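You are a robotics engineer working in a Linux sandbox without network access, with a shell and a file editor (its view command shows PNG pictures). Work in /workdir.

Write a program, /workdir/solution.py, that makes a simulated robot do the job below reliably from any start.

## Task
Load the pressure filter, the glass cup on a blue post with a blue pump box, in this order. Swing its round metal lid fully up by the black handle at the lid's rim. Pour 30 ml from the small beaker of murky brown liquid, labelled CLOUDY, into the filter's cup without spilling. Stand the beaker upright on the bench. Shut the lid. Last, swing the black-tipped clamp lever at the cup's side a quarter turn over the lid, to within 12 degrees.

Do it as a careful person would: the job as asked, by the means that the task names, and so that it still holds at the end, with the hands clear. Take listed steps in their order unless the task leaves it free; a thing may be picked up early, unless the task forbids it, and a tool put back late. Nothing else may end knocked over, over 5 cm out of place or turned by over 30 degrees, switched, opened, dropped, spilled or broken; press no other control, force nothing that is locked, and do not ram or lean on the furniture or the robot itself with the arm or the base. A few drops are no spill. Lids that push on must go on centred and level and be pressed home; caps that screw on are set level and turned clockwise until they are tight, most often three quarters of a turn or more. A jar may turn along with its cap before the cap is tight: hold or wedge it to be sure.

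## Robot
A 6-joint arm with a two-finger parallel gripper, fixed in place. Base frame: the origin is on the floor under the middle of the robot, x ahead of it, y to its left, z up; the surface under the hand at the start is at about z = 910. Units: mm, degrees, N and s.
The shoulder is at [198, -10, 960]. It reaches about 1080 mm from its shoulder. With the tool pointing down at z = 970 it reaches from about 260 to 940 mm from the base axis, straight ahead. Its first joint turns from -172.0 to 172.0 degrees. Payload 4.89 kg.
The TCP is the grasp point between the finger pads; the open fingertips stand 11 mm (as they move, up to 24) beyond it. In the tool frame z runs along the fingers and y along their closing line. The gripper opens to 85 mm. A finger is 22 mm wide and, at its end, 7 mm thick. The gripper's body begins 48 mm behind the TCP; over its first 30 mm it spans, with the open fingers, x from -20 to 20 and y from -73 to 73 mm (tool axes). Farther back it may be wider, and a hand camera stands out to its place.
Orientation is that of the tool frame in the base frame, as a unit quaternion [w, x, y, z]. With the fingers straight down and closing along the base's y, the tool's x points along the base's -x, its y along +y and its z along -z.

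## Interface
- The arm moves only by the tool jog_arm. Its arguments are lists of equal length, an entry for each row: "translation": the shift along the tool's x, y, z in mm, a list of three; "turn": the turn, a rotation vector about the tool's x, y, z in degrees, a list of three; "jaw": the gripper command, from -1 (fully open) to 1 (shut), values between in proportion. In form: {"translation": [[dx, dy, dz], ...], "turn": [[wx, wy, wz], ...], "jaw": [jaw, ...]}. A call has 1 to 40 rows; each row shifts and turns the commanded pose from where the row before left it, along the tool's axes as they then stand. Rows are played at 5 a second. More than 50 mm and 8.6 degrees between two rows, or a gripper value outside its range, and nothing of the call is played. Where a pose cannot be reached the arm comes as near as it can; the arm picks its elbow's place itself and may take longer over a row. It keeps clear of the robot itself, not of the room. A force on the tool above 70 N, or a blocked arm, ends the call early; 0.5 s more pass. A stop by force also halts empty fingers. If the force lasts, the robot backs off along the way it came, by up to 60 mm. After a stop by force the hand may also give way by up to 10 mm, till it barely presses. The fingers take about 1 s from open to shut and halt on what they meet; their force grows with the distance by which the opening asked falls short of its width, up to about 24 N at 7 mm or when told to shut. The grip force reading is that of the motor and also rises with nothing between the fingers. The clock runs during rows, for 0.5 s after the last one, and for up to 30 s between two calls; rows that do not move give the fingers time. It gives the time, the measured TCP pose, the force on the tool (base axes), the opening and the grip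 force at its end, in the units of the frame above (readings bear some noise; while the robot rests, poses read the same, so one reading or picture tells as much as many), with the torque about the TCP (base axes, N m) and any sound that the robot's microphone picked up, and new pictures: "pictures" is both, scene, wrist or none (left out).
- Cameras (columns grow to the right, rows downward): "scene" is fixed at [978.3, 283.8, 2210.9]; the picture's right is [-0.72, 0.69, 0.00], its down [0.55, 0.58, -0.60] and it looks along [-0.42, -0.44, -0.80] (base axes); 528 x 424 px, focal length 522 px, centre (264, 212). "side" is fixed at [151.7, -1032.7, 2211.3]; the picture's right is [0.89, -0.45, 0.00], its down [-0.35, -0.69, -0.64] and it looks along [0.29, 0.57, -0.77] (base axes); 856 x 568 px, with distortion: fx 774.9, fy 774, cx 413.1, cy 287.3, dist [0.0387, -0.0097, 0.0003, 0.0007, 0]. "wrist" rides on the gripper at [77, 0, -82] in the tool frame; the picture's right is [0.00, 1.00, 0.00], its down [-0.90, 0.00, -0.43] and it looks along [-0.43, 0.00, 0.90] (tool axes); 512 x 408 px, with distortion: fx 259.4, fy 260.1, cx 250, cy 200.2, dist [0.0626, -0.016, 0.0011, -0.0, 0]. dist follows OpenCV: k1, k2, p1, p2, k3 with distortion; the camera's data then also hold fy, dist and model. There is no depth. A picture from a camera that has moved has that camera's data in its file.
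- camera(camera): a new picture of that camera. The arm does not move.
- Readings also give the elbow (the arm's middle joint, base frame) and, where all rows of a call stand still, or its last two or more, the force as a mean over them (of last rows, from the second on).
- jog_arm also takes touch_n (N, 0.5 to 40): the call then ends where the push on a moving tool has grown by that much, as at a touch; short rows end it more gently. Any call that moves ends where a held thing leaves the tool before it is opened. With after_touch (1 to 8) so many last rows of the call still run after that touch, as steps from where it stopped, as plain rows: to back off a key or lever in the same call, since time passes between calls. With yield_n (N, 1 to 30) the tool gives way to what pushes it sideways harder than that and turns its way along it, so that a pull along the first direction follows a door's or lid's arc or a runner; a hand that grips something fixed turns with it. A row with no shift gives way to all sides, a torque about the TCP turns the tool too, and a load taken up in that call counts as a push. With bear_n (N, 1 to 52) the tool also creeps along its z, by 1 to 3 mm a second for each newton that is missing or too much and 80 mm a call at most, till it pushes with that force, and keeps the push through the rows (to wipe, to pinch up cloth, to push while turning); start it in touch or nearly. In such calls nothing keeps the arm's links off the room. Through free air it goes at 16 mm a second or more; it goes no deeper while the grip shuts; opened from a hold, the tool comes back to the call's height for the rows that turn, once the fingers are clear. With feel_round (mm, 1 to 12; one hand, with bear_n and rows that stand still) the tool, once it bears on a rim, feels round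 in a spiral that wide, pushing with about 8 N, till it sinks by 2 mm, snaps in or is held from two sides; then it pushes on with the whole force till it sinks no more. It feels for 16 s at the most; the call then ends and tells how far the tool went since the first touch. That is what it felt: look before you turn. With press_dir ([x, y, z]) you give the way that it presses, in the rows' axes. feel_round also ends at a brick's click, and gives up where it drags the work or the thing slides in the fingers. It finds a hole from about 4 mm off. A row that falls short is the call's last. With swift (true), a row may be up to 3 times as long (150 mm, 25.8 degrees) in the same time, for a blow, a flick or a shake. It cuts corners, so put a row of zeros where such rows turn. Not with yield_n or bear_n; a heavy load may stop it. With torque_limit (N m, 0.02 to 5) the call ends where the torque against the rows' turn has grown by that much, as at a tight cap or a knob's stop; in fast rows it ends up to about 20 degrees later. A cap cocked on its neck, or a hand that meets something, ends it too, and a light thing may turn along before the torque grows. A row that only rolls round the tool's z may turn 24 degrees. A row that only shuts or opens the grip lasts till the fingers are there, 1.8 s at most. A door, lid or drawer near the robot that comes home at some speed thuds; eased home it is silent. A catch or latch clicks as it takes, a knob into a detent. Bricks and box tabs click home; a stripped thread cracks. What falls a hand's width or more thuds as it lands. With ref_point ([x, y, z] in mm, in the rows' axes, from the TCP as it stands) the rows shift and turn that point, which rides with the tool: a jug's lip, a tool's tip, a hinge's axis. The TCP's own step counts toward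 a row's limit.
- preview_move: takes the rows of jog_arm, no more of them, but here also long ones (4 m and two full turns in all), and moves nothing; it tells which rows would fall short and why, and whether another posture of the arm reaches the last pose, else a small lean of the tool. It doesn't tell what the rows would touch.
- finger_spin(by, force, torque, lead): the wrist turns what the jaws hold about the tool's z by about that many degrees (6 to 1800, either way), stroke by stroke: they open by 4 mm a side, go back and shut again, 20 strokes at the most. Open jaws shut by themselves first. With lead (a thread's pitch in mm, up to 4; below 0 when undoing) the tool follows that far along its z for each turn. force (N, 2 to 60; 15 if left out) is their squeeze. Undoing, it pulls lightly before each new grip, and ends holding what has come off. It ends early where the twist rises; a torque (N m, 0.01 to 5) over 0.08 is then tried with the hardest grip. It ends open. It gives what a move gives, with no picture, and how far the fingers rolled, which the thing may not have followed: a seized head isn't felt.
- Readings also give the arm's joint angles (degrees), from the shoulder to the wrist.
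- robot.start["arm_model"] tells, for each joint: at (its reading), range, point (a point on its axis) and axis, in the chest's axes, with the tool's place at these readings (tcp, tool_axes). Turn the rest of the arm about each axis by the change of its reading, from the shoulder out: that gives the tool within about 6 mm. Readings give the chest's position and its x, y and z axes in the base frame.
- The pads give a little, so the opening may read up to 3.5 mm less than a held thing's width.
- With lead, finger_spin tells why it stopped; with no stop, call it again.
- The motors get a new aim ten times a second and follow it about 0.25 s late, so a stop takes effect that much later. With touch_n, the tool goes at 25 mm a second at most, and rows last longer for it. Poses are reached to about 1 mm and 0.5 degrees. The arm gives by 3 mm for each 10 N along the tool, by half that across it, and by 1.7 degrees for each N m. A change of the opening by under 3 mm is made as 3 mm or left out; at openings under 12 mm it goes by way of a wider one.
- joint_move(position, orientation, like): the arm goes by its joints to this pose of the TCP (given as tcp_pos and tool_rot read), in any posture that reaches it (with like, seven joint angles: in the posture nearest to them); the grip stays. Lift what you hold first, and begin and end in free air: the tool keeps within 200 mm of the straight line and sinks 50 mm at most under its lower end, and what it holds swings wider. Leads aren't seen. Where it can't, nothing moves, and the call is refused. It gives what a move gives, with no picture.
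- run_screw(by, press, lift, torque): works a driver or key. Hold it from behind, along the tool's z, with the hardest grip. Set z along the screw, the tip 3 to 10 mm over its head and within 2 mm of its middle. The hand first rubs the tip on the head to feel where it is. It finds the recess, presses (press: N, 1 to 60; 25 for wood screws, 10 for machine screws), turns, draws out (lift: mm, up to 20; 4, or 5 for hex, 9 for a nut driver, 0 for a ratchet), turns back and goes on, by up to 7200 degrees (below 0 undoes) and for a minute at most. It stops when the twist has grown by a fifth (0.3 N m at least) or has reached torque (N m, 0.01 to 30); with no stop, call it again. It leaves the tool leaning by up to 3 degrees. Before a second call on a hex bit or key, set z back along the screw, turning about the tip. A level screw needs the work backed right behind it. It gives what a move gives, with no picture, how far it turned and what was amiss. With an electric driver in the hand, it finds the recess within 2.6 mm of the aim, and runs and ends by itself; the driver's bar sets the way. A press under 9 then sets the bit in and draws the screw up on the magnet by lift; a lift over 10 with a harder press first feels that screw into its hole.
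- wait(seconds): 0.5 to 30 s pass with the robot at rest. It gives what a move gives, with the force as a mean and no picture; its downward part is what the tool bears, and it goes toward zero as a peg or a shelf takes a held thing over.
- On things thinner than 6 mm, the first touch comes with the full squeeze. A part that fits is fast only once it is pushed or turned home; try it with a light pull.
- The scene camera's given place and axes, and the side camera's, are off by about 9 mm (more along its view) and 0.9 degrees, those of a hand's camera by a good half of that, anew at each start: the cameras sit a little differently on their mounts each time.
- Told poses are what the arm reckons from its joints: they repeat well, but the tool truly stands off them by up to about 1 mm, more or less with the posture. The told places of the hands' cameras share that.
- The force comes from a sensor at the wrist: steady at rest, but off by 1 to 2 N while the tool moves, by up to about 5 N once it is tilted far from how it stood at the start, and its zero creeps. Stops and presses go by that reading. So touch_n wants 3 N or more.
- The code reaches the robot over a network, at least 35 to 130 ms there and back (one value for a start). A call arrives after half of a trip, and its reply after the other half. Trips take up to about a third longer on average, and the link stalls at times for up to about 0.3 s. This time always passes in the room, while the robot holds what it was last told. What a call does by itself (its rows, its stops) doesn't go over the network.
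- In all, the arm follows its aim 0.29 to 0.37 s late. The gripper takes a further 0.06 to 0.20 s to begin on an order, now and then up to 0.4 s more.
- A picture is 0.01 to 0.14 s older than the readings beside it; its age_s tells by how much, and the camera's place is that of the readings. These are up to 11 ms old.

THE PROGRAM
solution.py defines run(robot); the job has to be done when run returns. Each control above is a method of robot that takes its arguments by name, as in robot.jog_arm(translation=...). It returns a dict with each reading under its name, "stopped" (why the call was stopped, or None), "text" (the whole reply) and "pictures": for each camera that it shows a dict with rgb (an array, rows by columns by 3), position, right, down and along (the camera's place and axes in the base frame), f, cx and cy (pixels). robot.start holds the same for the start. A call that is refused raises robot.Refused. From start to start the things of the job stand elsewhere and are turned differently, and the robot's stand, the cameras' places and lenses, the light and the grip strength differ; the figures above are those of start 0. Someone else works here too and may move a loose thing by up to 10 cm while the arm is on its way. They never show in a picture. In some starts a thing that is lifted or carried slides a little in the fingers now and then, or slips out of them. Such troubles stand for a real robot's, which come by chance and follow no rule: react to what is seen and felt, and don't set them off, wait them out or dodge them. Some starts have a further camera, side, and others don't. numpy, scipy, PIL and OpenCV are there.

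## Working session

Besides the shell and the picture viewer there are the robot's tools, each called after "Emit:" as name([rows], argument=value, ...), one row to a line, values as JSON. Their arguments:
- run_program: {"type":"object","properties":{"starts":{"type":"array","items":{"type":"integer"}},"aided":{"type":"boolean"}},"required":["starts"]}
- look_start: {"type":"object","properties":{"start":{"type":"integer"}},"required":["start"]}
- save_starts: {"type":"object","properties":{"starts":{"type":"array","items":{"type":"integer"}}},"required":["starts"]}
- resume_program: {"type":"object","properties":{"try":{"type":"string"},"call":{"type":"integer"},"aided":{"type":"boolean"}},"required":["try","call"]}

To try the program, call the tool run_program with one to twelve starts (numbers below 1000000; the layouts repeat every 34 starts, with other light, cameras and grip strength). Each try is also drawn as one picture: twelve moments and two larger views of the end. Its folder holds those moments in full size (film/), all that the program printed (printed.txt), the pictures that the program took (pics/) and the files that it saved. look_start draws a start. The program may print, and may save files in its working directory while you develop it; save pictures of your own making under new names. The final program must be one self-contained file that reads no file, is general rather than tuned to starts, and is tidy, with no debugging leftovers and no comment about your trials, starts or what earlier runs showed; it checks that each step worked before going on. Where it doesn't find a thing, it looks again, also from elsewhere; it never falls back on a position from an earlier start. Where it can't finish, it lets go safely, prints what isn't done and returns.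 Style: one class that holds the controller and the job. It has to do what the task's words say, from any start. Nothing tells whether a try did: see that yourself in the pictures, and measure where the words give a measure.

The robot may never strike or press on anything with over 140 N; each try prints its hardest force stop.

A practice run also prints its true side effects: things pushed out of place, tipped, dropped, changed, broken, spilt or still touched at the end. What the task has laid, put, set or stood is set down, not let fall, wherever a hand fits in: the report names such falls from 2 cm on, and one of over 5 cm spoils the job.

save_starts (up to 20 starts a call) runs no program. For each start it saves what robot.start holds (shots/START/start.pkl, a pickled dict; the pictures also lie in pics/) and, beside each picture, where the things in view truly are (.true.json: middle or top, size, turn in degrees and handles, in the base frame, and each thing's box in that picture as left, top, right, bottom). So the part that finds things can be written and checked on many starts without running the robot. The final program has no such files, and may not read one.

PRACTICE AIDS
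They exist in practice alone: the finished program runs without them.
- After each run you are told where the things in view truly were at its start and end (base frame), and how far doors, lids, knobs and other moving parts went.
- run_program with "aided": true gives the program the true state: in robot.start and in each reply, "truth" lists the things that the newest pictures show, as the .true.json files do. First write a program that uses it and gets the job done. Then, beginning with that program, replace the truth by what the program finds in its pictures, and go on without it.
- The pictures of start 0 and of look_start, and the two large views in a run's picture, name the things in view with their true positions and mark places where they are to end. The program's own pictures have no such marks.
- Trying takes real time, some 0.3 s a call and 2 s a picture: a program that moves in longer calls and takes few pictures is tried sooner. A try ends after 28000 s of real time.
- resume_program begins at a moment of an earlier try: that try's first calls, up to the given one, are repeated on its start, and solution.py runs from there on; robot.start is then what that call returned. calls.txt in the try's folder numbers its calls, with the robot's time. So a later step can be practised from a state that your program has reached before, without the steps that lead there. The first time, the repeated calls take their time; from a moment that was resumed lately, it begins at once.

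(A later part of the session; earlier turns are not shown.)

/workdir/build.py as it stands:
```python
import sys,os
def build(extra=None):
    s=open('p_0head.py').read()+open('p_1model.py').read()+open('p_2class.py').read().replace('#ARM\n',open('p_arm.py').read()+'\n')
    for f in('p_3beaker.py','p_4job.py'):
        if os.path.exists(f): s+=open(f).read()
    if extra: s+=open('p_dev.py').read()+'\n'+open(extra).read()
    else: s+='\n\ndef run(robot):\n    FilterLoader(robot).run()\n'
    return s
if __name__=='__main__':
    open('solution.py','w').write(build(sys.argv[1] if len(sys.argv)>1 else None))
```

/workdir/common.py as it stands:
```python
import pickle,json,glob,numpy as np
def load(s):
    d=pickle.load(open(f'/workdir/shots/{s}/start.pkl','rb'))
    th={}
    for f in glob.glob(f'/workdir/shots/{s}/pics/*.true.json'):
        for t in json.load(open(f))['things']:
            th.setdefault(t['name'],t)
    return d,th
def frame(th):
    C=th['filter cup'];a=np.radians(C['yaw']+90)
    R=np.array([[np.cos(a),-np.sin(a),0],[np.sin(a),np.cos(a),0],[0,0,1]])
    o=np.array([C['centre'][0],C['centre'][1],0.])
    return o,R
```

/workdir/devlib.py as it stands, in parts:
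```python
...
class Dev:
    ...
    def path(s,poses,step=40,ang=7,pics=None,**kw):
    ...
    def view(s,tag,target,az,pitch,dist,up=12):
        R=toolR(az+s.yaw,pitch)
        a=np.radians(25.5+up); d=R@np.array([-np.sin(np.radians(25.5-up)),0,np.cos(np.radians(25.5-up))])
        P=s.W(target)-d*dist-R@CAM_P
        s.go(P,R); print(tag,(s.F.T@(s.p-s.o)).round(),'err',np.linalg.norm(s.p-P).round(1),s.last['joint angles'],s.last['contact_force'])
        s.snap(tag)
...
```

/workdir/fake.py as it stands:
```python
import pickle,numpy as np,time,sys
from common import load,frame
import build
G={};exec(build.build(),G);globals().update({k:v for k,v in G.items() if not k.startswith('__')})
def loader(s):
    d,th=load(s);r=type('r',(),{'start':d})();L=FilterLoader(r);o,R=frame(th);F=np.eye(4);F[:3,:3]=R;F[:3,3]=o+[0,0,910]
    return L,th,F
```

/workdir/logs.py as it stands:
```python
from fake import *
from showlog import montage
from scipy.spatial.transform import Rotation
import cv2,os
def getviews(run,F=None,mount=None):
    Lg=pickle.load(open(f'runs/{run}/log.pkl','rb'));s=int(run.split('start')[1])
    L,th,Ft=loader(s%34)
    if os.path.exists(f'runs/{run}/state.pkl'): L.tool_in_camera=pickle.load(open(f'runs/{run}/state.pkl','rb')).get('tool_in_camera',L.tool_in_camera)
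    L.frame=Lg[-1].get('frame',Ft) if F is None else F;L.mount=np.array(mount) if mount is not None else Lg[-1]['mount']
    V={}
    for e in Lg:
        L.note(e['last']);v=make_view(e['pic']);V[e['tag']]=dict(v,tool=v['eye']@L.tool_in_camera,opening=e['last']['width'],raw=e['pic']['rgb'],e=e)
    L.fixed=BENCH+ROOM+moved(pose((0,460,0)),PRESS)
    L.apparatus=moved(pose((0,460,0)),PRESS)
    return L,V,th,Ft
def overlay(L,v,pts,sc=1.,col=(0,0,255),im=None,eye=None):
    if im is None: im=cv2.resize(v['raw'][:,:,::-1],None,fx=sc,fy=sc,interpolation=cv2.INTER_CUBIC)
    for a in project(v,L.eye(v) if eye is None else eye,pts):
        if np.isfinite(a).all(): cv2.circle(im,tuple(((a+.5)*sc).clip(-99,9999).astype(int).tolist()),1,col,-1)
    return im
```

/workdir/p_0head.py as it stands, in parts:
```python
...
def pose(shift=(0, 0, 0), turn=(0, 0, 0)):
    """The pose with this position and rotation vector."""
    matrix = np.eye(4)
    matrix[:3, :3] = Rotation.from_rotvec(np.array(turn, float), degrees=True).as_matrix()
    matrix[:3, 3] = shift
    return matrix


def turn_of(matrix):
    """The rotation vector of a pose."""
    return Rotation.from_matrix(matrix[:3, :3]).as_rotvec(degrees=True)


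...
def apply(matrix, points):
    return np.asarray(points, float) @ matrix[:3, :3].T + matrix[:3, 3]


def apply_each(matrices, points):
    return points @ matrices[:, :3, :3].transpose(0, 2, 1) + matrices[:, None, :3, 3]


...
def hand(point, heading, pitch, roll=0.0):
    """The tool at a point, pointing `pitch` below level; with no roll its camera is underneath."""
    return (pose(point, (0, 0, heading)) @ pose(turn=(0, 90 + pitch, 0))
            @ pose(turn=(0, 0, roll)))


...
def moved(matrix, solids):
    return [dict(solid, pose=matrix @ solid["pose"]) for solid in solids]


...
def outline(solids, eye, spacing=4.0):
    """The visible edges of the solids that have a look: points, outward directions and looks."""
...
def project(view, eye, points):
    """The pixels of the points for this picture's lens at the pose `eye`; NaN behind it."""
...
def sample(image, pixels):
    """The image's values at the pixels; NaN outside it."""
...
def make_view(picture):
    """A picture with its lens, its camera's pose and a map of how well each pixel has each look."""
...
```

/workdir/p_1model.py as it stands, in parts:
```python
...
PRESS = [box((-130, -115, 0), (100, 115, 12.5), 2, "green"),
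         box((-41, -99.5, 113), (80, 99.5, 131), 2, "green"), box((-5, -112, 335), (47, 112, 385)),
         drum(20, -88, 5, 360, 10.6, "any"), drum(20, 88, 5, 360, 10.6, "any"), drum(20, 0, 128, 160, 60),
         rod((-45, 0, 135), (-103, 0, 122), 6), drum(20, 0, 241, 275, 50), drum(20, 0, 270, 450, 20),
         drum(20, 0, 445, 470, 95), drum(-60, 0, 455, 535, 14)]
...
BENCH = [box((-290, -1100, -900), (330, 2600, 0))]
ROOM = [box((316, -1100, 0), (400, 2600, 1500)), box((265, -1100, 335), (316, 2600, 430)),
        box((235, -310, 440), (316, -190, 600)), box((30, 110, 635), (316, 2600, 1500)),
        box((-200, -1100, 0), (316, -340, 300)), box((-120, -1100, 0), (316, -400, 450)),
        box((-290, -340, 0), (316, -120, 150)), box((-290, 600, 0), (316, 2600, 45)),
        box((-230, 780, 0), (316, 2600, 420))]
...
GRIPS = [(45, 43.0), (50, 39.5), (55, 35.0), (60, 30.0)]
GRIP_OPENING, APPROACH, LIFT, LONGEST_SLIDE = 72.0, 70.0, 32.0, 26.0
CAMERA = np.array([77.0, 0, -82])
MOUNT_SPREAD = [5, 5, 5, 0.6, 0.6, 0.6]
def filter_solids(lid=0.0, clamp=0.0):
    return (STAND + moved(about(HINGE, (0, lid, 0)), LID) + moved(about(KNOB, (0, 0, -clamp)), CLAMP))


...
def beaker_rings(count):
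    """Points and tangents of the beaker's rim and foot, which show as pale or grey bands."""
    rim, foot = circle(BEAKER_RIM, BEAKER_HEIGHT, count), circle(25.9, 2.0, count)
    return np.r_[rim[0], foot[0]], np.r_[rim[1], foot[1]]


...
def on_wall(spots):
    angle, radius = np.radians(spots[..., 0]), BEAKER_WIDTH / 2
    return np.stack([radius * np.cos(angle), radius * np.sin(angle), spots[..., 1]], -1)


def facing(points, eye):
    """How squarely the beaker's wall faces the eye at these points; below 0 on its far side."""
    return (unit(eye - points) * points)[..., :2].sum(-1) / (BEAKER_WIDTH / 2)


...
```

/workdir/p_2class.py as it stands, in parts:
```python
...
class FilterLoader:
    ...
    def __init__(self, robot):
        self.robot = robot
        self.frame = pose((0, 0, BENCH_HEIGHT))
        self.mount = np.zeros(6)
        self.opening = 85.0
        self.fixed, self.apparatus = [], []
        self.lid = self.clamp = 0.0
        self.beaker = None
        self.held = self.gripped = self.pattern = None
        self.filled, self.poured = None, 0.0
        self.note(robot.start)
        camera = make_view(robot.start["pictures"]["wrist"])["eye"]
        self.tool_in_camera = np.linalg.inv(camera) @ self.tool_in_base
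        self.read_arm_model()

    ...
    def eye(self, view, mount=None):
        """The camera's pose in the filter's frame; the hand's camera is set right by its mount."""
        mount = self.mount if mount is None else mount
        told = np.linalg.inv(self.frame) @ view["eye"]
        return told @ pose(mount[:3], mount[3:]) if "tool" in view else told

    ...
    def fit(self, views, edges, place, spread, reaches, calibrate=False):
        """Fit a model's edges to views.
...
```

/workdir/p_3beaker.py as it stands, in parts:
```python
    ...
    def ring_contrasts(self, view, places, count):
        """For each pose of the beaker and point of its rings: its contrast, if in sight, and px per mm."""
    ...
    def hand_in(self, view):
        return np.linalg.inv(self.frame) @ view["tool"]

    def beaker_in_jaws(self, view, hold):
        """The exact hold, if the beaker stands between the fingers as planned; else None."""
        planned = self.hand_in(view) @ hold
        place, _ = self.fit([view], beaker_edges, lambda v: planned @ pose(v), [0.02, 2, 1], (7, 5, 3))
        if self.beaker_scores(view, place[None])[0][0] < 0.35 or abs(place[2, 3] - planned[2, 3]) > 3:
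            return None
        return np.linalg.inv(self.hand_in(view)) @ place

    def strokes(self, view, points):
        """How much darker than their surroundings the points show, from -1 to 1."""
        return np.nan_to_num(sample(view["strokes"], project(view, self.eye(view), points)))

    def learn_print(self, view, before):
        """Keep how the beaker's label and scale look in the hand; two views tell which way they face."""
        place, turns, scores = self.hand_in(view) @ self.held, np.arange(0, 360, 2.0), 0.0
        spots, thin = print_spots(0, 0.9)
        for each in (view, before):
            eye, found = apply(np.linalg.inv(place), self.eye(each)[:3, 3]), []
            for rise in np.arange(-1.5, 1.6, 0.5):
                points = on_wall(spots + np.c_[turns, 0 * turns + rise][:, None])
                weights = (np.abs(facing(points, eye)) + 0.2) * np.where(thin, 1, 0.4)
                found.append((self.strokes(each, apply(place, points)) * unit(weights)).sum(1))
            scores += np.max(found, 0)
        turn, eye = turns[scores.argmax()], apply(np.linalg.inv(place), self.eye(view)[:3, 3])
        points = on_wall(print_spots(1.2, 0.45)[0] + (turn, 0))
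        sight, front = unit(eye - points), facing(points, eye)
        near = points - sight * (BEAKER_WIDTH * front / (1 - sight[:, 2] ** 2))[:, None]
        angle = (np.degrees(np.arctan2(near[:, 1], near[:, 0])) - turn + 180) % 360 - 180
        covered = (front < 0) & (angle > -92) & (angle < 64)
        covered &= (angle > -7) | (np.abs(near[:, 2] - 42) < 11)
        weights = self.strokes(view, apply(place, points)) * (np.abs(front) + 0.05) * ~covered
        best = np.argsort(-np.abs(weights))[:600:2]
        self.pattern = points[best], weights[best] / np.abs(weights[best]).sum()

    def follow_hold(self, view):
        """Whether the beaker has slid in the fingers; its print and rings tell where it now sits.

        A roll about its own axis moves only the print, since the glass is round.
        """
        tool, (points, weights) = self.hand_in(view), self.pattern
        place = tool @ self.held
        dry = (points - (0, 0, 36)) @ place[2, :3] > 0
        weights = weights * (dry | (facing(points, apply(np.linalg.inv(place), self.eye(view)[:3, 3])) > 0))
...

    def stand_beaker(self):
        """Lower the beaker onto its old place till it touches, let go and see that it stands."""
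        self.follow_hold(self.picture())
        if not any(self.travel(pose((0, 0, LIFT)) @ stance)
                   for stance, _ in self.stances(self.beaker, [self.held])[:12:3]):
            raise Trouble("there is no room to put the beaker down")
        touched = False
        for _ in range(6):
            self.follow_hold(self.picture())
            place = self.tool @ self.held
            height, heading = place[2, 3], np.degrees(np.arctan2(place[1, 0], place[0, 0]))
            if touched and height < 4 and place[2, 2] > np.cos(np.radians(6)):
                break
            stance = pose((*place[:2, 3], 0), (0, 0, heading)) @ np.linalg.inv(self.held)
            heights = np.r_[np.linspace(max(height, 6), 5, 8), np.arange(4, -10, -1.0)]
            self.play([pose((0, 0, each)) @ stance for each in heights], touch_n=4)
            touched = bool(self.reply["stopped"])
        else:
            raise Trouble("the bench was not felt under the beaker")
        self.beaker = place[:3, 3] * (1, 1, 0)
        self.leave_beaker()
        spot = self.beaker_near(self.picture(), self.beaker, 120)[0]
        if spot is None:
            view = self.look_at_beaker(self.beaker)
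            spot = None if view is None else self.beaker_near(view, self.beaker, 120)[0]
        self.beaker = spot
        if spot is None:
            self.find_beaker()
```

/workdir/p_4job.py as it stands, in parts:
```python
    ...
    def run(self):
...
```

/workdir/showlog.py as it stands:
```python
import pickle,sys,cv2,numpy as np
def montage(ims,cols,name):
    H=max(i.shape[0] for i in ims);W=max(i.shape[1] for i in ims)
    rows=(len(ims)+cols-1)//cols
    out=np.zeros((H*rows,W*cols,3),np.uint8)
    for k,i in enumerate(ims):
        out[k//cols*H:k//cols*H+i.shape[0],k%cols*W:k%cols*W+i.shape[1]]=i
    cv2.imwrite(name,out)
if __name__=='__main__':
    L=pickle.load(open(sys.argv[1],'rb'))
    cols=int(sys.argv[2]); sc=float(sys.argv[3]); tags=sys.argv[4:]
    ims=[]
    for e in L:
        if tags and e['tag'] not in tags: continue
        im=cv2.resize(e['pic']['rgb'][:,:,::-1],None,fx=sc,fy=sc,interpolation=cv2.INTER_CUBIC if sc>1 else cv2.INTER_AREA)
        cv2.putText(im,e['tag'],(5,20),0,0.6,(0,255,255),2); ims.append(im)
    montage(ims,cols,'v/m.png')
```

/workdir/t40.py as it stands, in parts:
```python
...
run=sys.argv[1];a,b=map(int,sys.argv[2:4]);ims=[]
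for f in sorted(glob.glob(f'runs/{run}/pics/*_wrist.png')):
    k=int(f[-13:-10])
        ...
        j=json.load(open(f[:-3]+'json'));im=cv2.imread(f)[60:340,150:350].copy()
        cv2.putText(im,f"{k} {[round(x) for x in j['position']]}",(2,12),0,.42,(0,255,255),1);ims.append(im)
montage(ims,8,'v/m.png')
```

View /workdir/v/m.png

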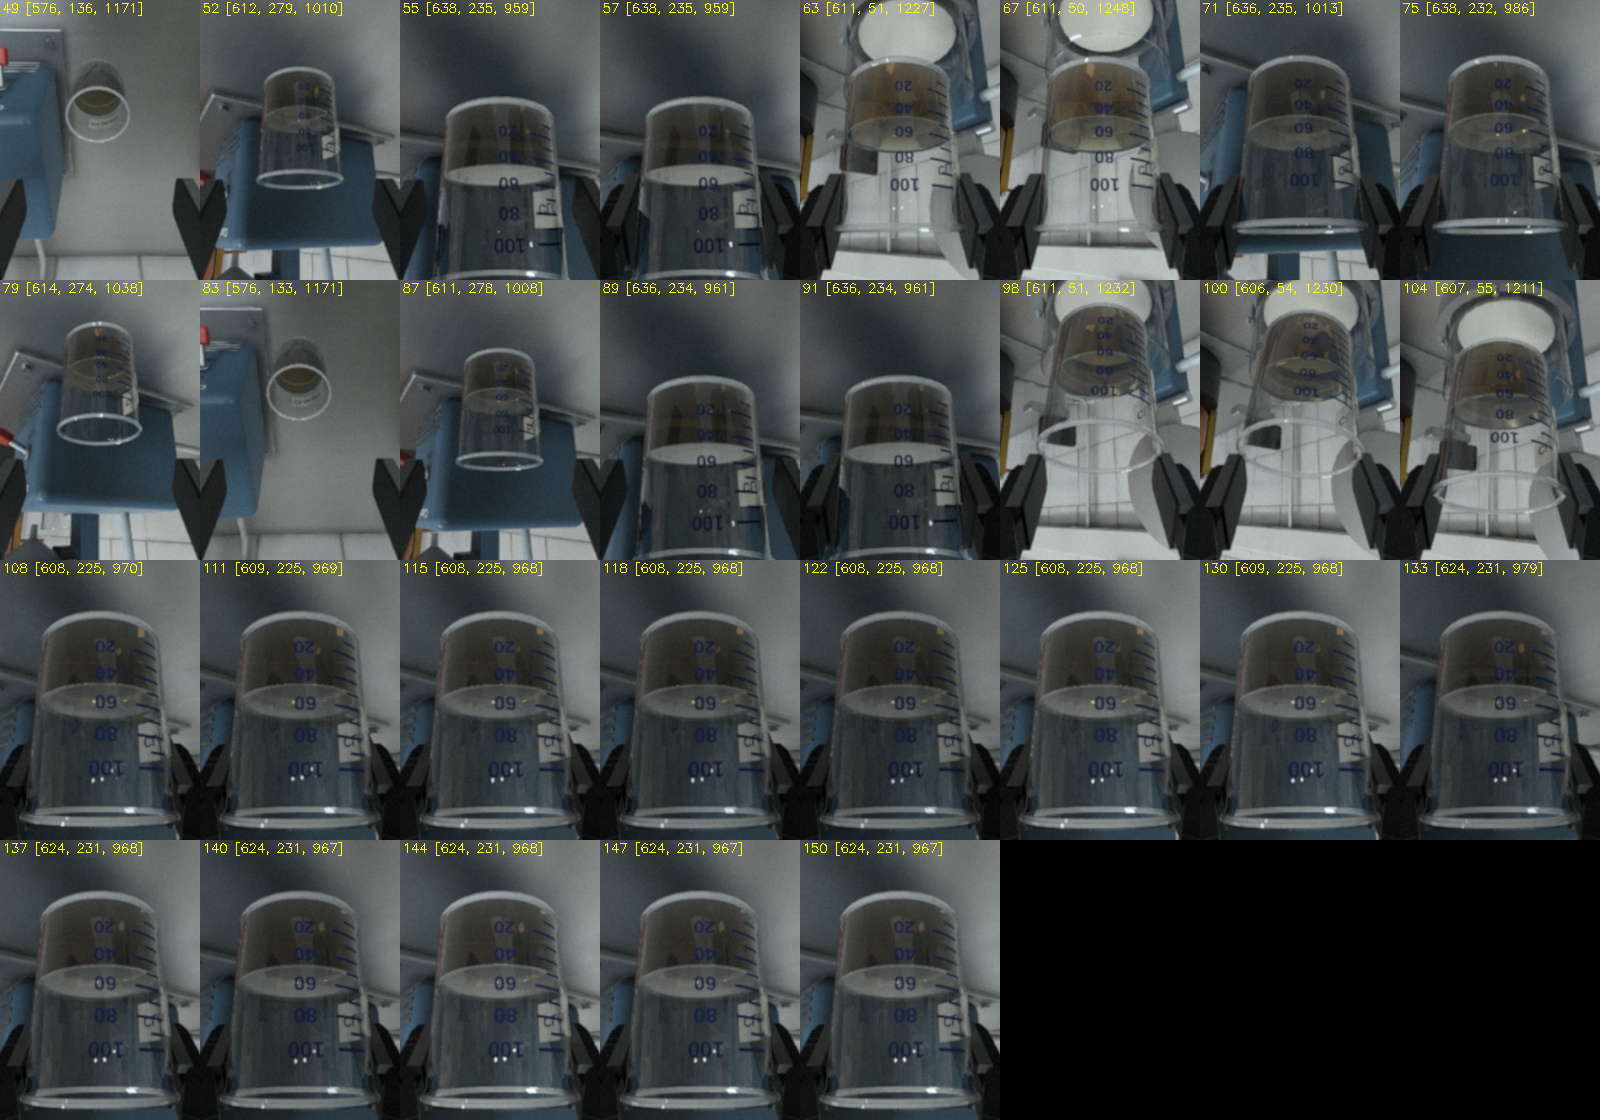

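```bash
cd /workdir
cat > rp.py <<'E'
from logs import *
import json,glob
def replay(run):
    s=int(run.split('start')[1]);L,th,Ft=loader(s%34)
    def raw(f):
        j=json.load(open(f+'.json'));j['rgb']=cv2.imread(f+'.png')[:,:,::-1].copy();return j
    L.tool_in_camera=np.linalg.inv(make_view(raw(f'runs/{run}/pics/000_wrist'))['eye'])@L.tool_in_base
    def pv(k,op=55.):
        j=raw(f'runs/{run}/pics/{k:03d}_wrist');v=make_view(j);return dict(v,tool=v['eye']@L.tool_in_camera,opening=op,raw=j['rgb'])
    ks=[int(f[-13:-10]) for f in sorted(glob.glob(f'runs/{run}/pics/*_wrist.png'))]
    c=f'runs/{run}/cal.pkl'
    if os.path.exists(c): L.frame,L.mount=pickle.load(open(c,'rb'))
    else:
        L.frame=Ft;vs=[pv(k,85.) for k in ks[1:6]];sol=filter_solids()
        for n in range(2,6):
            p,sh=L.fit(vs[:n],lambda e:outline(sol,e),lambda v:pose(v[:3],(0,0,v[3])),[10,10,3,4],(12,7,4,2.5),calibrate=True);L.frame=L.frame@p
        pickle.dump((L.frame,L.mount),open(c,'wb'))
    L.lid=100.;L.apparatus=moved(pose((0,460,0)),PRESS);L.fixed=BENCH+ROOM+L.apparatus
    return L,pv,ks
def grip(L,pv,b,g):
    v=pv(g);T=L.hand_in(v);pitch=np.degrees(np.arcsin(-T[2,2]));p,h=min(GRIPS,key=lambda x:abs(x[0]-pitch))
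    hold=pose((0,0,6))@np.linalg.inv(hand((0,0,h),0,p))
    L.held=L.gripped=L.beaker_in_jaws(v,hold);L.learn_print(v,pv(b,72.))
def draw(L,v,txt,sc=1.3):
    P=L.hand_in(v)@L.held
    im=overlay(L,v,apply(P,beaker_rings(40)[0]),sc)[int(40*sc):int(350*sc),int(160*sc):int(345*sc)].copy();cv2.putText(im,txt,(2,14),0,.5,(0,255,255),1);return im
def track(L,pv,ks,ims=None):
    for k in ks:
        v=pv(k);r=L.follow_hold(v);S=np.linalg.inv(L.gripped)@L.held;P=L.hand_in(v)@L.held
        print(k,r,(apply(S,(0,0,43))-(0,0,43)).round(1),turn_of(S).round(1),'z',P[2,3].round(1),'tilt',np.degrees(np.arccos(P[2,2].clip(-1,1))).round(1),getattr(L,'dbg',''))
        if ims is not None: ims.append(draw(L,v,str(k)))
E
cat > t43.py <<'E'
from rp import *
L,pv,ks=replay('023_start135');ims=[];print(L.mount.round(1))
grip(L,pv,52,57);track(L,pv,(63,));
grip(L,pv,87,91);track(L,pv,(98,100,104,108,111,133),ims)
montage(ims,6,'v/m.png')
E
python3 t43.py
```

```text
[-0.7  2.8 -7.2  0.3  0.3  0.4]Traceback (most recent call last):
  File "/workdir/t43.py", line 3, in <module>
    grip(L,pv,52,57);track(L,pv,(63,));
    ~~~~^^^^^^^^^^^^
  File "/workdir/rp.py", line 23, in grip
    L.held=L.gripped=L.beaker_in_jaws(v,hold);L.learn_print(v,pv(b,72.))
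                                              ~~~~~~~~~~~~~^^^^^^^^^^^^^
  File "<string>", line 1020, in learn_print
ValueError: matmul: Input operand 1 does not have enough dimensions (has 0, gufunc core with signature (n?,k),(k,m?)->(n?,m?) requires 1)
```

View /workdir/v/m.png

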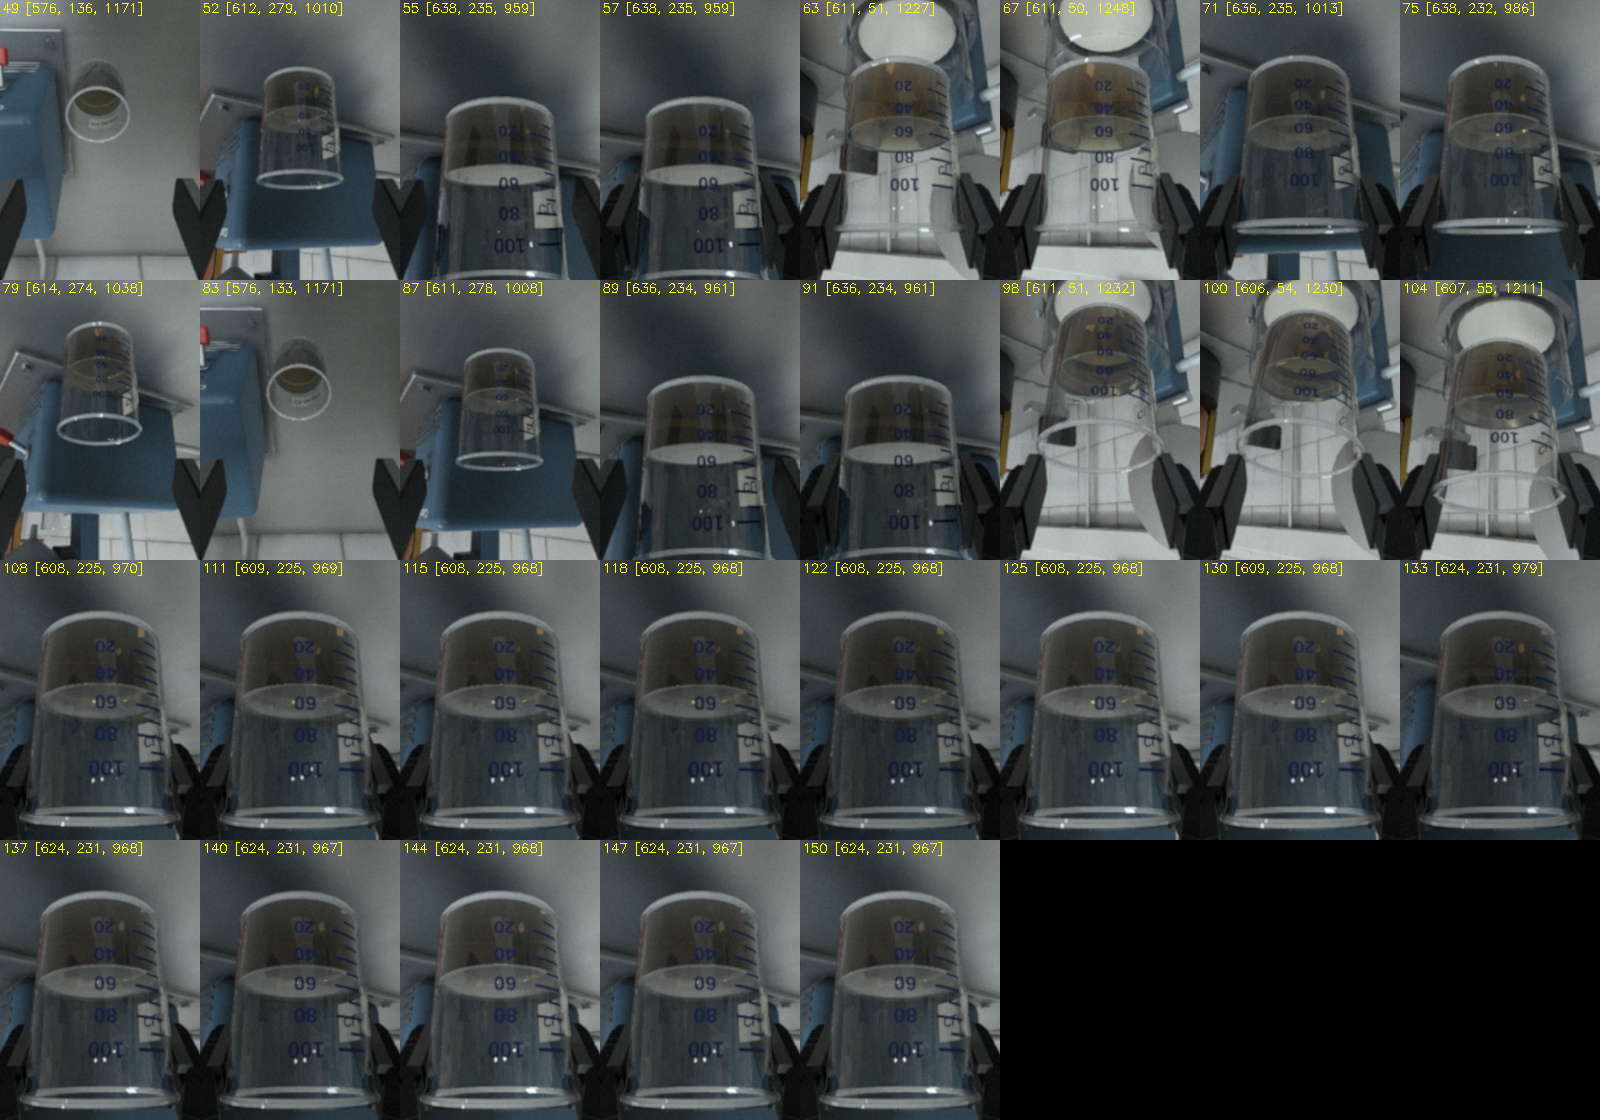

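```bash
cd /workdir && cat fake.py | head -20; python3 - <<'E'
from rp import *
L,th,F=loader(33);print(L.tool_in_camera.round(3)[:3],L.tool_in_base[:3,3])
print(json.load(open('runs/023_start135/pics/000_wrist.json'))['position'],L.robot.start['pictures']['wrist']['position'])
L,pv,ks=replay('023_start135');print((np.linalg.inv(F)@L.frame)[:3,3])
for k in (57,91): T=L.hand_in(pv(k));print(T[:3,3],np.degrees(np.arcsin(-T[2,2])))
E
```

```text
import pickle,numpy as np,time,sys
from common import load,frame
import build
G={};exec(build.build(),G);globals().update({k:v for k,v in G.items() if not k.startswith('__')})
def loader(s):
    d,th=load(s);r=type('r',(),{'start':d})();L=FilterLoader(r);o,R=frame(th);F=np.eye(4);F[:3,:3]=R;F[:3,3]=o+[0,0,910]
    return L,th,F
[[-1.00000e-03  1.00000e+00  0.00000e+00  4.73000e-01]
 [-9.03000e-01 -0.00000e+00 -4.30000e-01  3.52900e+01]
 [-4.30000e-01 -1.00000e-03  9.03000e-01  1.06702e+02]] [ 372.2  110.  1401.4]
[302.4, -79.6, 1483.4] [ 294.5  109.6 1482.6]
[-0.67029859  0.67794574 -0.06788847]
[136.94129609 306.0626604   41.05350847] 44.96330250743575
[135.38240753 304.80401629  43.74251597] 45.02267517668879
```

```bash
cd /workdir && sed -i '/L.tool_in_camera=np.linalg.inv(make_view(raw/d' rp.py && rm -f runs/023_start135/cal.pkl && python3 t43.py
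```

```text
[-0.7  2.8 -7.2  0.3  0.3  0.4]
63 True [ -0.3   0.  -20.4] [ 0.  -0.5  0. ] z 247.5 tilt 0.4 
98 True [ 4.5 -0.   2.9] [ 0.  -0.5  0. ] z 276.1 tilt 1.3 
100 True [ 4.3 -0.2 16.6] [0.  0.3 0. ] z 287.9 tilt 0.8 
104 False [ 4.3 -0.2 16.6] [0.  0.3 0. ] z 269.0 tilt 0.4 
108 True [ 5.  -0.8  9. ] [0.  0.6 0. ] z 19.9 tilt 0.4 
111 False [ 5.  -0.8  9. ] [0.  0.6 0. ] z 19.7 tilt 0.4 
133 False [ 5.  -0.8  9. ] [0.  0.6 0. ] z 31.4 tilt 1.1 
```

View /workdir/v/m.png

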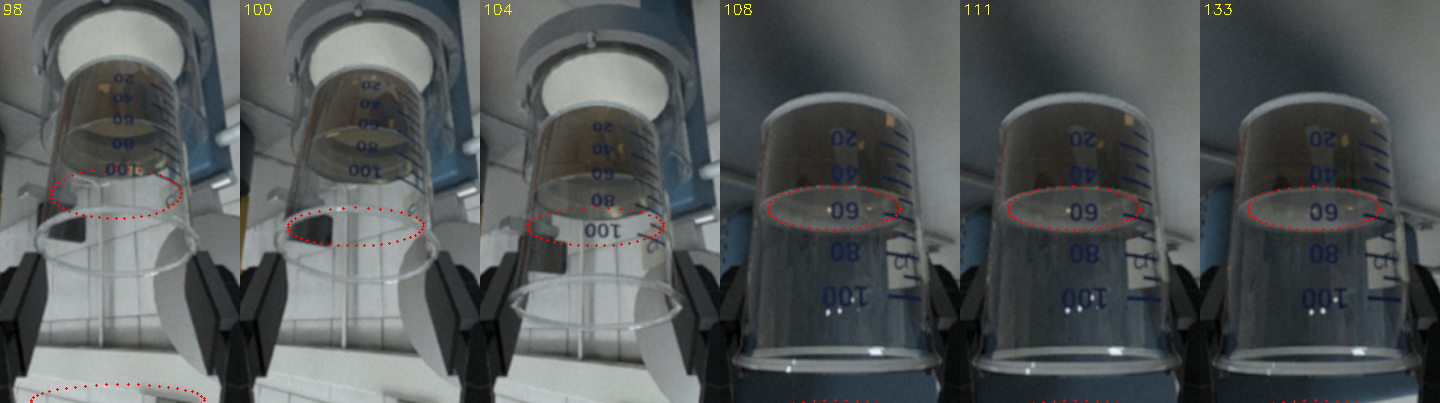

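```bash
cd /workdir && cp p_3beaker.py old_p3_023.py && python3 - <<'E'
s=open('p_3beaker.py').read()
a=s.index('    def follow_hold(self, view):');b=s.index('    def stand_beaker(self):')
new='''    def slid_holds(self, slides):
        """The holds after these slides (shift and turn, in the beaker's axes) since it was gripped."""
        motions = np.tile(np.eye(4), (len(slides), 1, 1))
        motions[:, :3, :3] = Rotation.from_euler("XYZ", slides[:, 3:], degrees=True).as_matrix()
        motions[:, :3, 3] = slides[:, :3] + 43 * ((0, 0, 1) - motions[:, :3, 2])
        return self.gripped @ motions

    def slide_merits(self, view, slides):
        """How well each slide explains the view by the beaker's print, rings and brown bottom."""
        (points, weights), tool = self.pattern, self.hand_in(view)
        last, places = tool @ self.slid_holds(self.slide[None])[0], tool @ self.slid_holds(slides)
        dry = (points - (0, 0, 36)) @ last[2, :3] > 0
        weights = weights * (dry | (facing(points, apply(np.linalg.inv(last), self.eye(view)[:3, 3])) > 0))
        printed = self.strokes(view, apply_each(places, points)) @ weights / max(np.abs(weights).sum(), 0.5)
        rings = np.tanh(self.ring_contrasts(view, places, 32)[0] / 20) @ np.repeat([0.0125, 0.035], 32)
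        foot = on_wall(np.array([(angle, z) for z in (-4, 9) for angle in range(140, 221, 10)], float))
        colours = np.nan_to_num(sample(view["log"], project(view, self.eye(view), apply_each(places, foot))))
        warmth = (colours[..., 0] - colours[..., 2]).reshape(len(slides), 2, -1).mean(2)
        unlikely = np.minimum(0.03 * np.abs((slides - self.slide) / SLIDE_SPREAD).sum(1), 0.15)
        return (printed + rings + 0.2 * np.tanh((warmth[:, 1] - warmth[:, 0]) / 0.15)
                - unlikely - (slides[:, 2] > 8))

    def follow_hold(self, view):
        """Whether the beaker has slid in the fingers; its roll doesn't count, since the glass is round."""
        random = np.random.default_rng(0)
        near = [self.slide + random.normal(0, size * SLIDE_SPREAD, (count, 6))
                for size, count in ((0, 1), (0.1, 300), (0.3, 1500), (1, 7000))]
        far = random.normal(0, 0.8 * SLIDE_SPREAD, (16000, 6))
        far[:, :3] -= np.outer(random.uniform(0, LONGEST_SLIDE, 16000), (self.hand_in(view) @ self.held)[2, :3])
        slides = np.concatenate(near + [far])
        scores = self.slide_merits(view, slides)
        unmoved = scores[0]
        for generation, count in enumerate(np.geomspace(300, 15, 14).astype(int)):
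            best = np.argsort(-scores)[:count]
            first, second, third = slides[random.choice(best, (3, 900))]
            tried = (first + random.uniform(0, 0.5, (900, 1)) * (second - third)
                     + random.normal(0, (0.4, 0.3, 0.3, 0.3, 0.4, 1.0), (900, 6)) * 0.85 ** generation)
            slides, scores = np.r_[slides[best], tried], np.r_[scores[best], self.slide_merits(view, tried)]
        self.dbg = (scores.max().round(2).item(), unmoved.round(2).item())
        if scores.max() < unmoved + 0.12:
            return False
        before, self.slide = self.slide, slides[scores.argmax()]
        self.held = self.slid_holds(self.slide[None] * (1, 1, 1, 1, 1, 0))[0]
        return np.abs(self.slide - before)[:5].max() > 1.5

'''
s=s[:a]+new+s[b:]
s=s.replace('''        self.pattern = points[best], weights[best] / np.abs(weights[best]).sum()
''','''        self.pattern = points[best], weights[best] / np.abs(weights[best]).sum()
        self.slide = np.zeros(6)
''')
open('p_3beaker.py','w').write(s)
def sub(f,a,b,n=1):
    s=open(f).read(); assert s.count(a)==n,(f,a,s.count(a)); open(f,'w').write(s.replace(a,b))
sub('p_1model.py','''GRIP_OPENING, APPROACH, LIFT, LONGEST_SLIDE = 72.0, 70.0, 32.0, 26.0
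''','''GRIP_OPENING, APPROACH, LIFT = 72.0, 70.0, 32.0
# How the beaker tends to slide in the fingers, and how far it can before its rim leaves them.
SLIDE_SPREAD, LONGEST_SLIDE = np.array([5, 0.8, 6, 0.6, 3, 3]), 47.0
''')
sub('p_2class.py','self.held = self.gripped = self.pattern = None','self.held = self.gripped = self.slide = self.pattern = None')
E
time python3 t43.py; cat t23.py
```

```text
[-0.7  2.8 -7.2  0.3  0.3  0.4]
63 True [ -0.2  -0.  -20.4] [-0.  -0.4  0. ] z 247.5 tilt 0.3 (0.92, 0.06)
98 True [-10.6   0.5 -52. ] [0.2 0.8 0. ] z 221.1 tilt 1.1 (0.3, 0.05)
100 True [ -8.3   0.6 -51.6] [0.2 1.6 0. ] z 219.6 tilt 1.2 (0.38, 0.19)
104 True [  4.    0.2 -26.3] [ 1.2 -8.9 -0.1] z 226.7 tilt 9.6 (0.62, 0.03)
108 True [-15.7   0.  -10.2] [0.8 0.6 0. ] z 0.5 tilt 0.4 (1.11, 0.3)
111 False [-15.7   0.  -10. ] [0.7 0.9 0. ] z 0.4 tilt 0.6 (1.26, 1.05)
133 False [-15.7   0.  -10. ] [0.7 0.9 0. ] z 11.8 tilt 1.0 (1.36, 1.35)
from logs import *
for run in sys.argv[1:]:
    L,V,th,F=getviews(run);ks=list(V);L.held=None;print(run);out=''
    for i,k in enumerate(ks):
        v=V[k];e=v['e']
        if 'take' in k and e['last']['width']<60:
            p=np.degrees(np.arcsin(-v['tool'][2,2]));g=min(GRIPS,key=lambda g:abs(g[0]-p));nom=pose((0,0,6))@np.linalg.inv(hand((0,0,g[1]),0,g[0]))
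            L.held=H0=L.beaker_in_jaws(v,nom);L.learn_print(v,V[ks[i-2]]);R=np.linalg.inv(H0)
            print(' grasp',k[:2],(np.linalg.inv(nom)@H0)[:3,3].round(1),L.beaker_scores(v,(L.hand_in(v)@H0)[None])[0].round(2))
        elif e['held'] is not None:
            r=L.follow_hold(v);H=L.held;tilt=np.degrees(np.arccos((v['tool']@H)[2,2]))
            tr=min(((apply(np.linalg.inv(v['tool']),t['centre']),t['tilt']) for t in e['truth'] or [dict(name='beaker',centre=(0,0,0),tilt=-1)] if 'beaker' in t['name']),key=lambda b:np.linalg.norm(b[0]))
            err=apply(R@H,(0,0,36))-apply(R,tr[0])
            if r or L.merit[0]-L.merit[1]>.07 or tilt>30 or L.merit[0]<.7 or (tr[1]>=0 and(np.abs(err).max()>2.5 or abs(tilt-tr[1])>1.4)): print('  ',k[:6],r,*L.merit,'tilt',tilt.round(1),*((tr[1],'err',err.round(1)) if tr[1]>=0 else ()))
real	0m20.450s
user	0m16.622s
sys	0m4.688s
```

View /workdir/v/m.png

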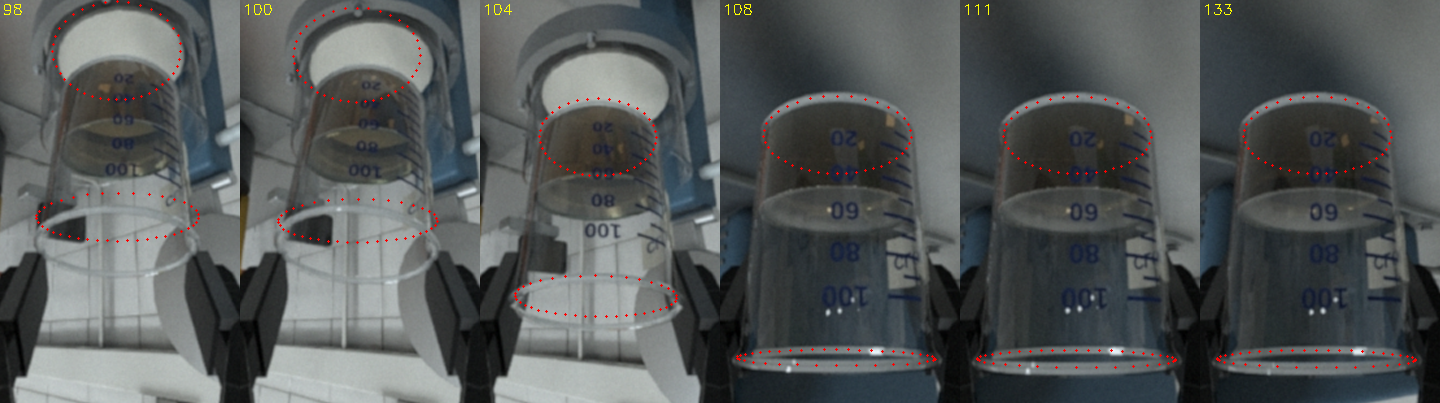

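```bash
cd /workdir && ls && wc -l p_*.py solution.py
```

```text
ba0.py
build.py
common.py
devlib.py
envfit.py
fake.py
fit0.py
geo.py
good_015.py
good_019.py
good_023.py
logs.py
lv.py
mont.py
old_p3_023.py
p_0head.py
p_1model.py
p_2class.py
p_3beaker.py
p_4job.py
p_arm.py
p_dev.py
pics
rp.py
runs
shots
showlog.py
solution.py
start0
summ.py
t1.py
t10.py
t11.py
t12.py
t13.py
t14.py
t15.py
t16.py
t17.py
t18.py
t19.py
t2.py
t20.py
t21.py
t22.py
t23.py
t24.py
t25.py
t3.py
t30.py
t31.py
t32.py
t33.py
t34.py
t35.py
t36.py
t37.py
t38.py
t39.py
t4.py
t40.py
t41.py
t42.py
t43.py
t5.py
t6.py
t7.py
t8.py
t9.py
v
x1.py
x2.py
x3.py
x4.py
x5.py
x6.py
x7.py
x8.py
x9.py
   226 p_0head.py
   125 p_1model.py
   299 p_2class.py
   338 p_3beaker.py
   166 p_4job.py
   127 p_arm.py
    59 p_dev.py
  1280 solution.py
  2620 total
```

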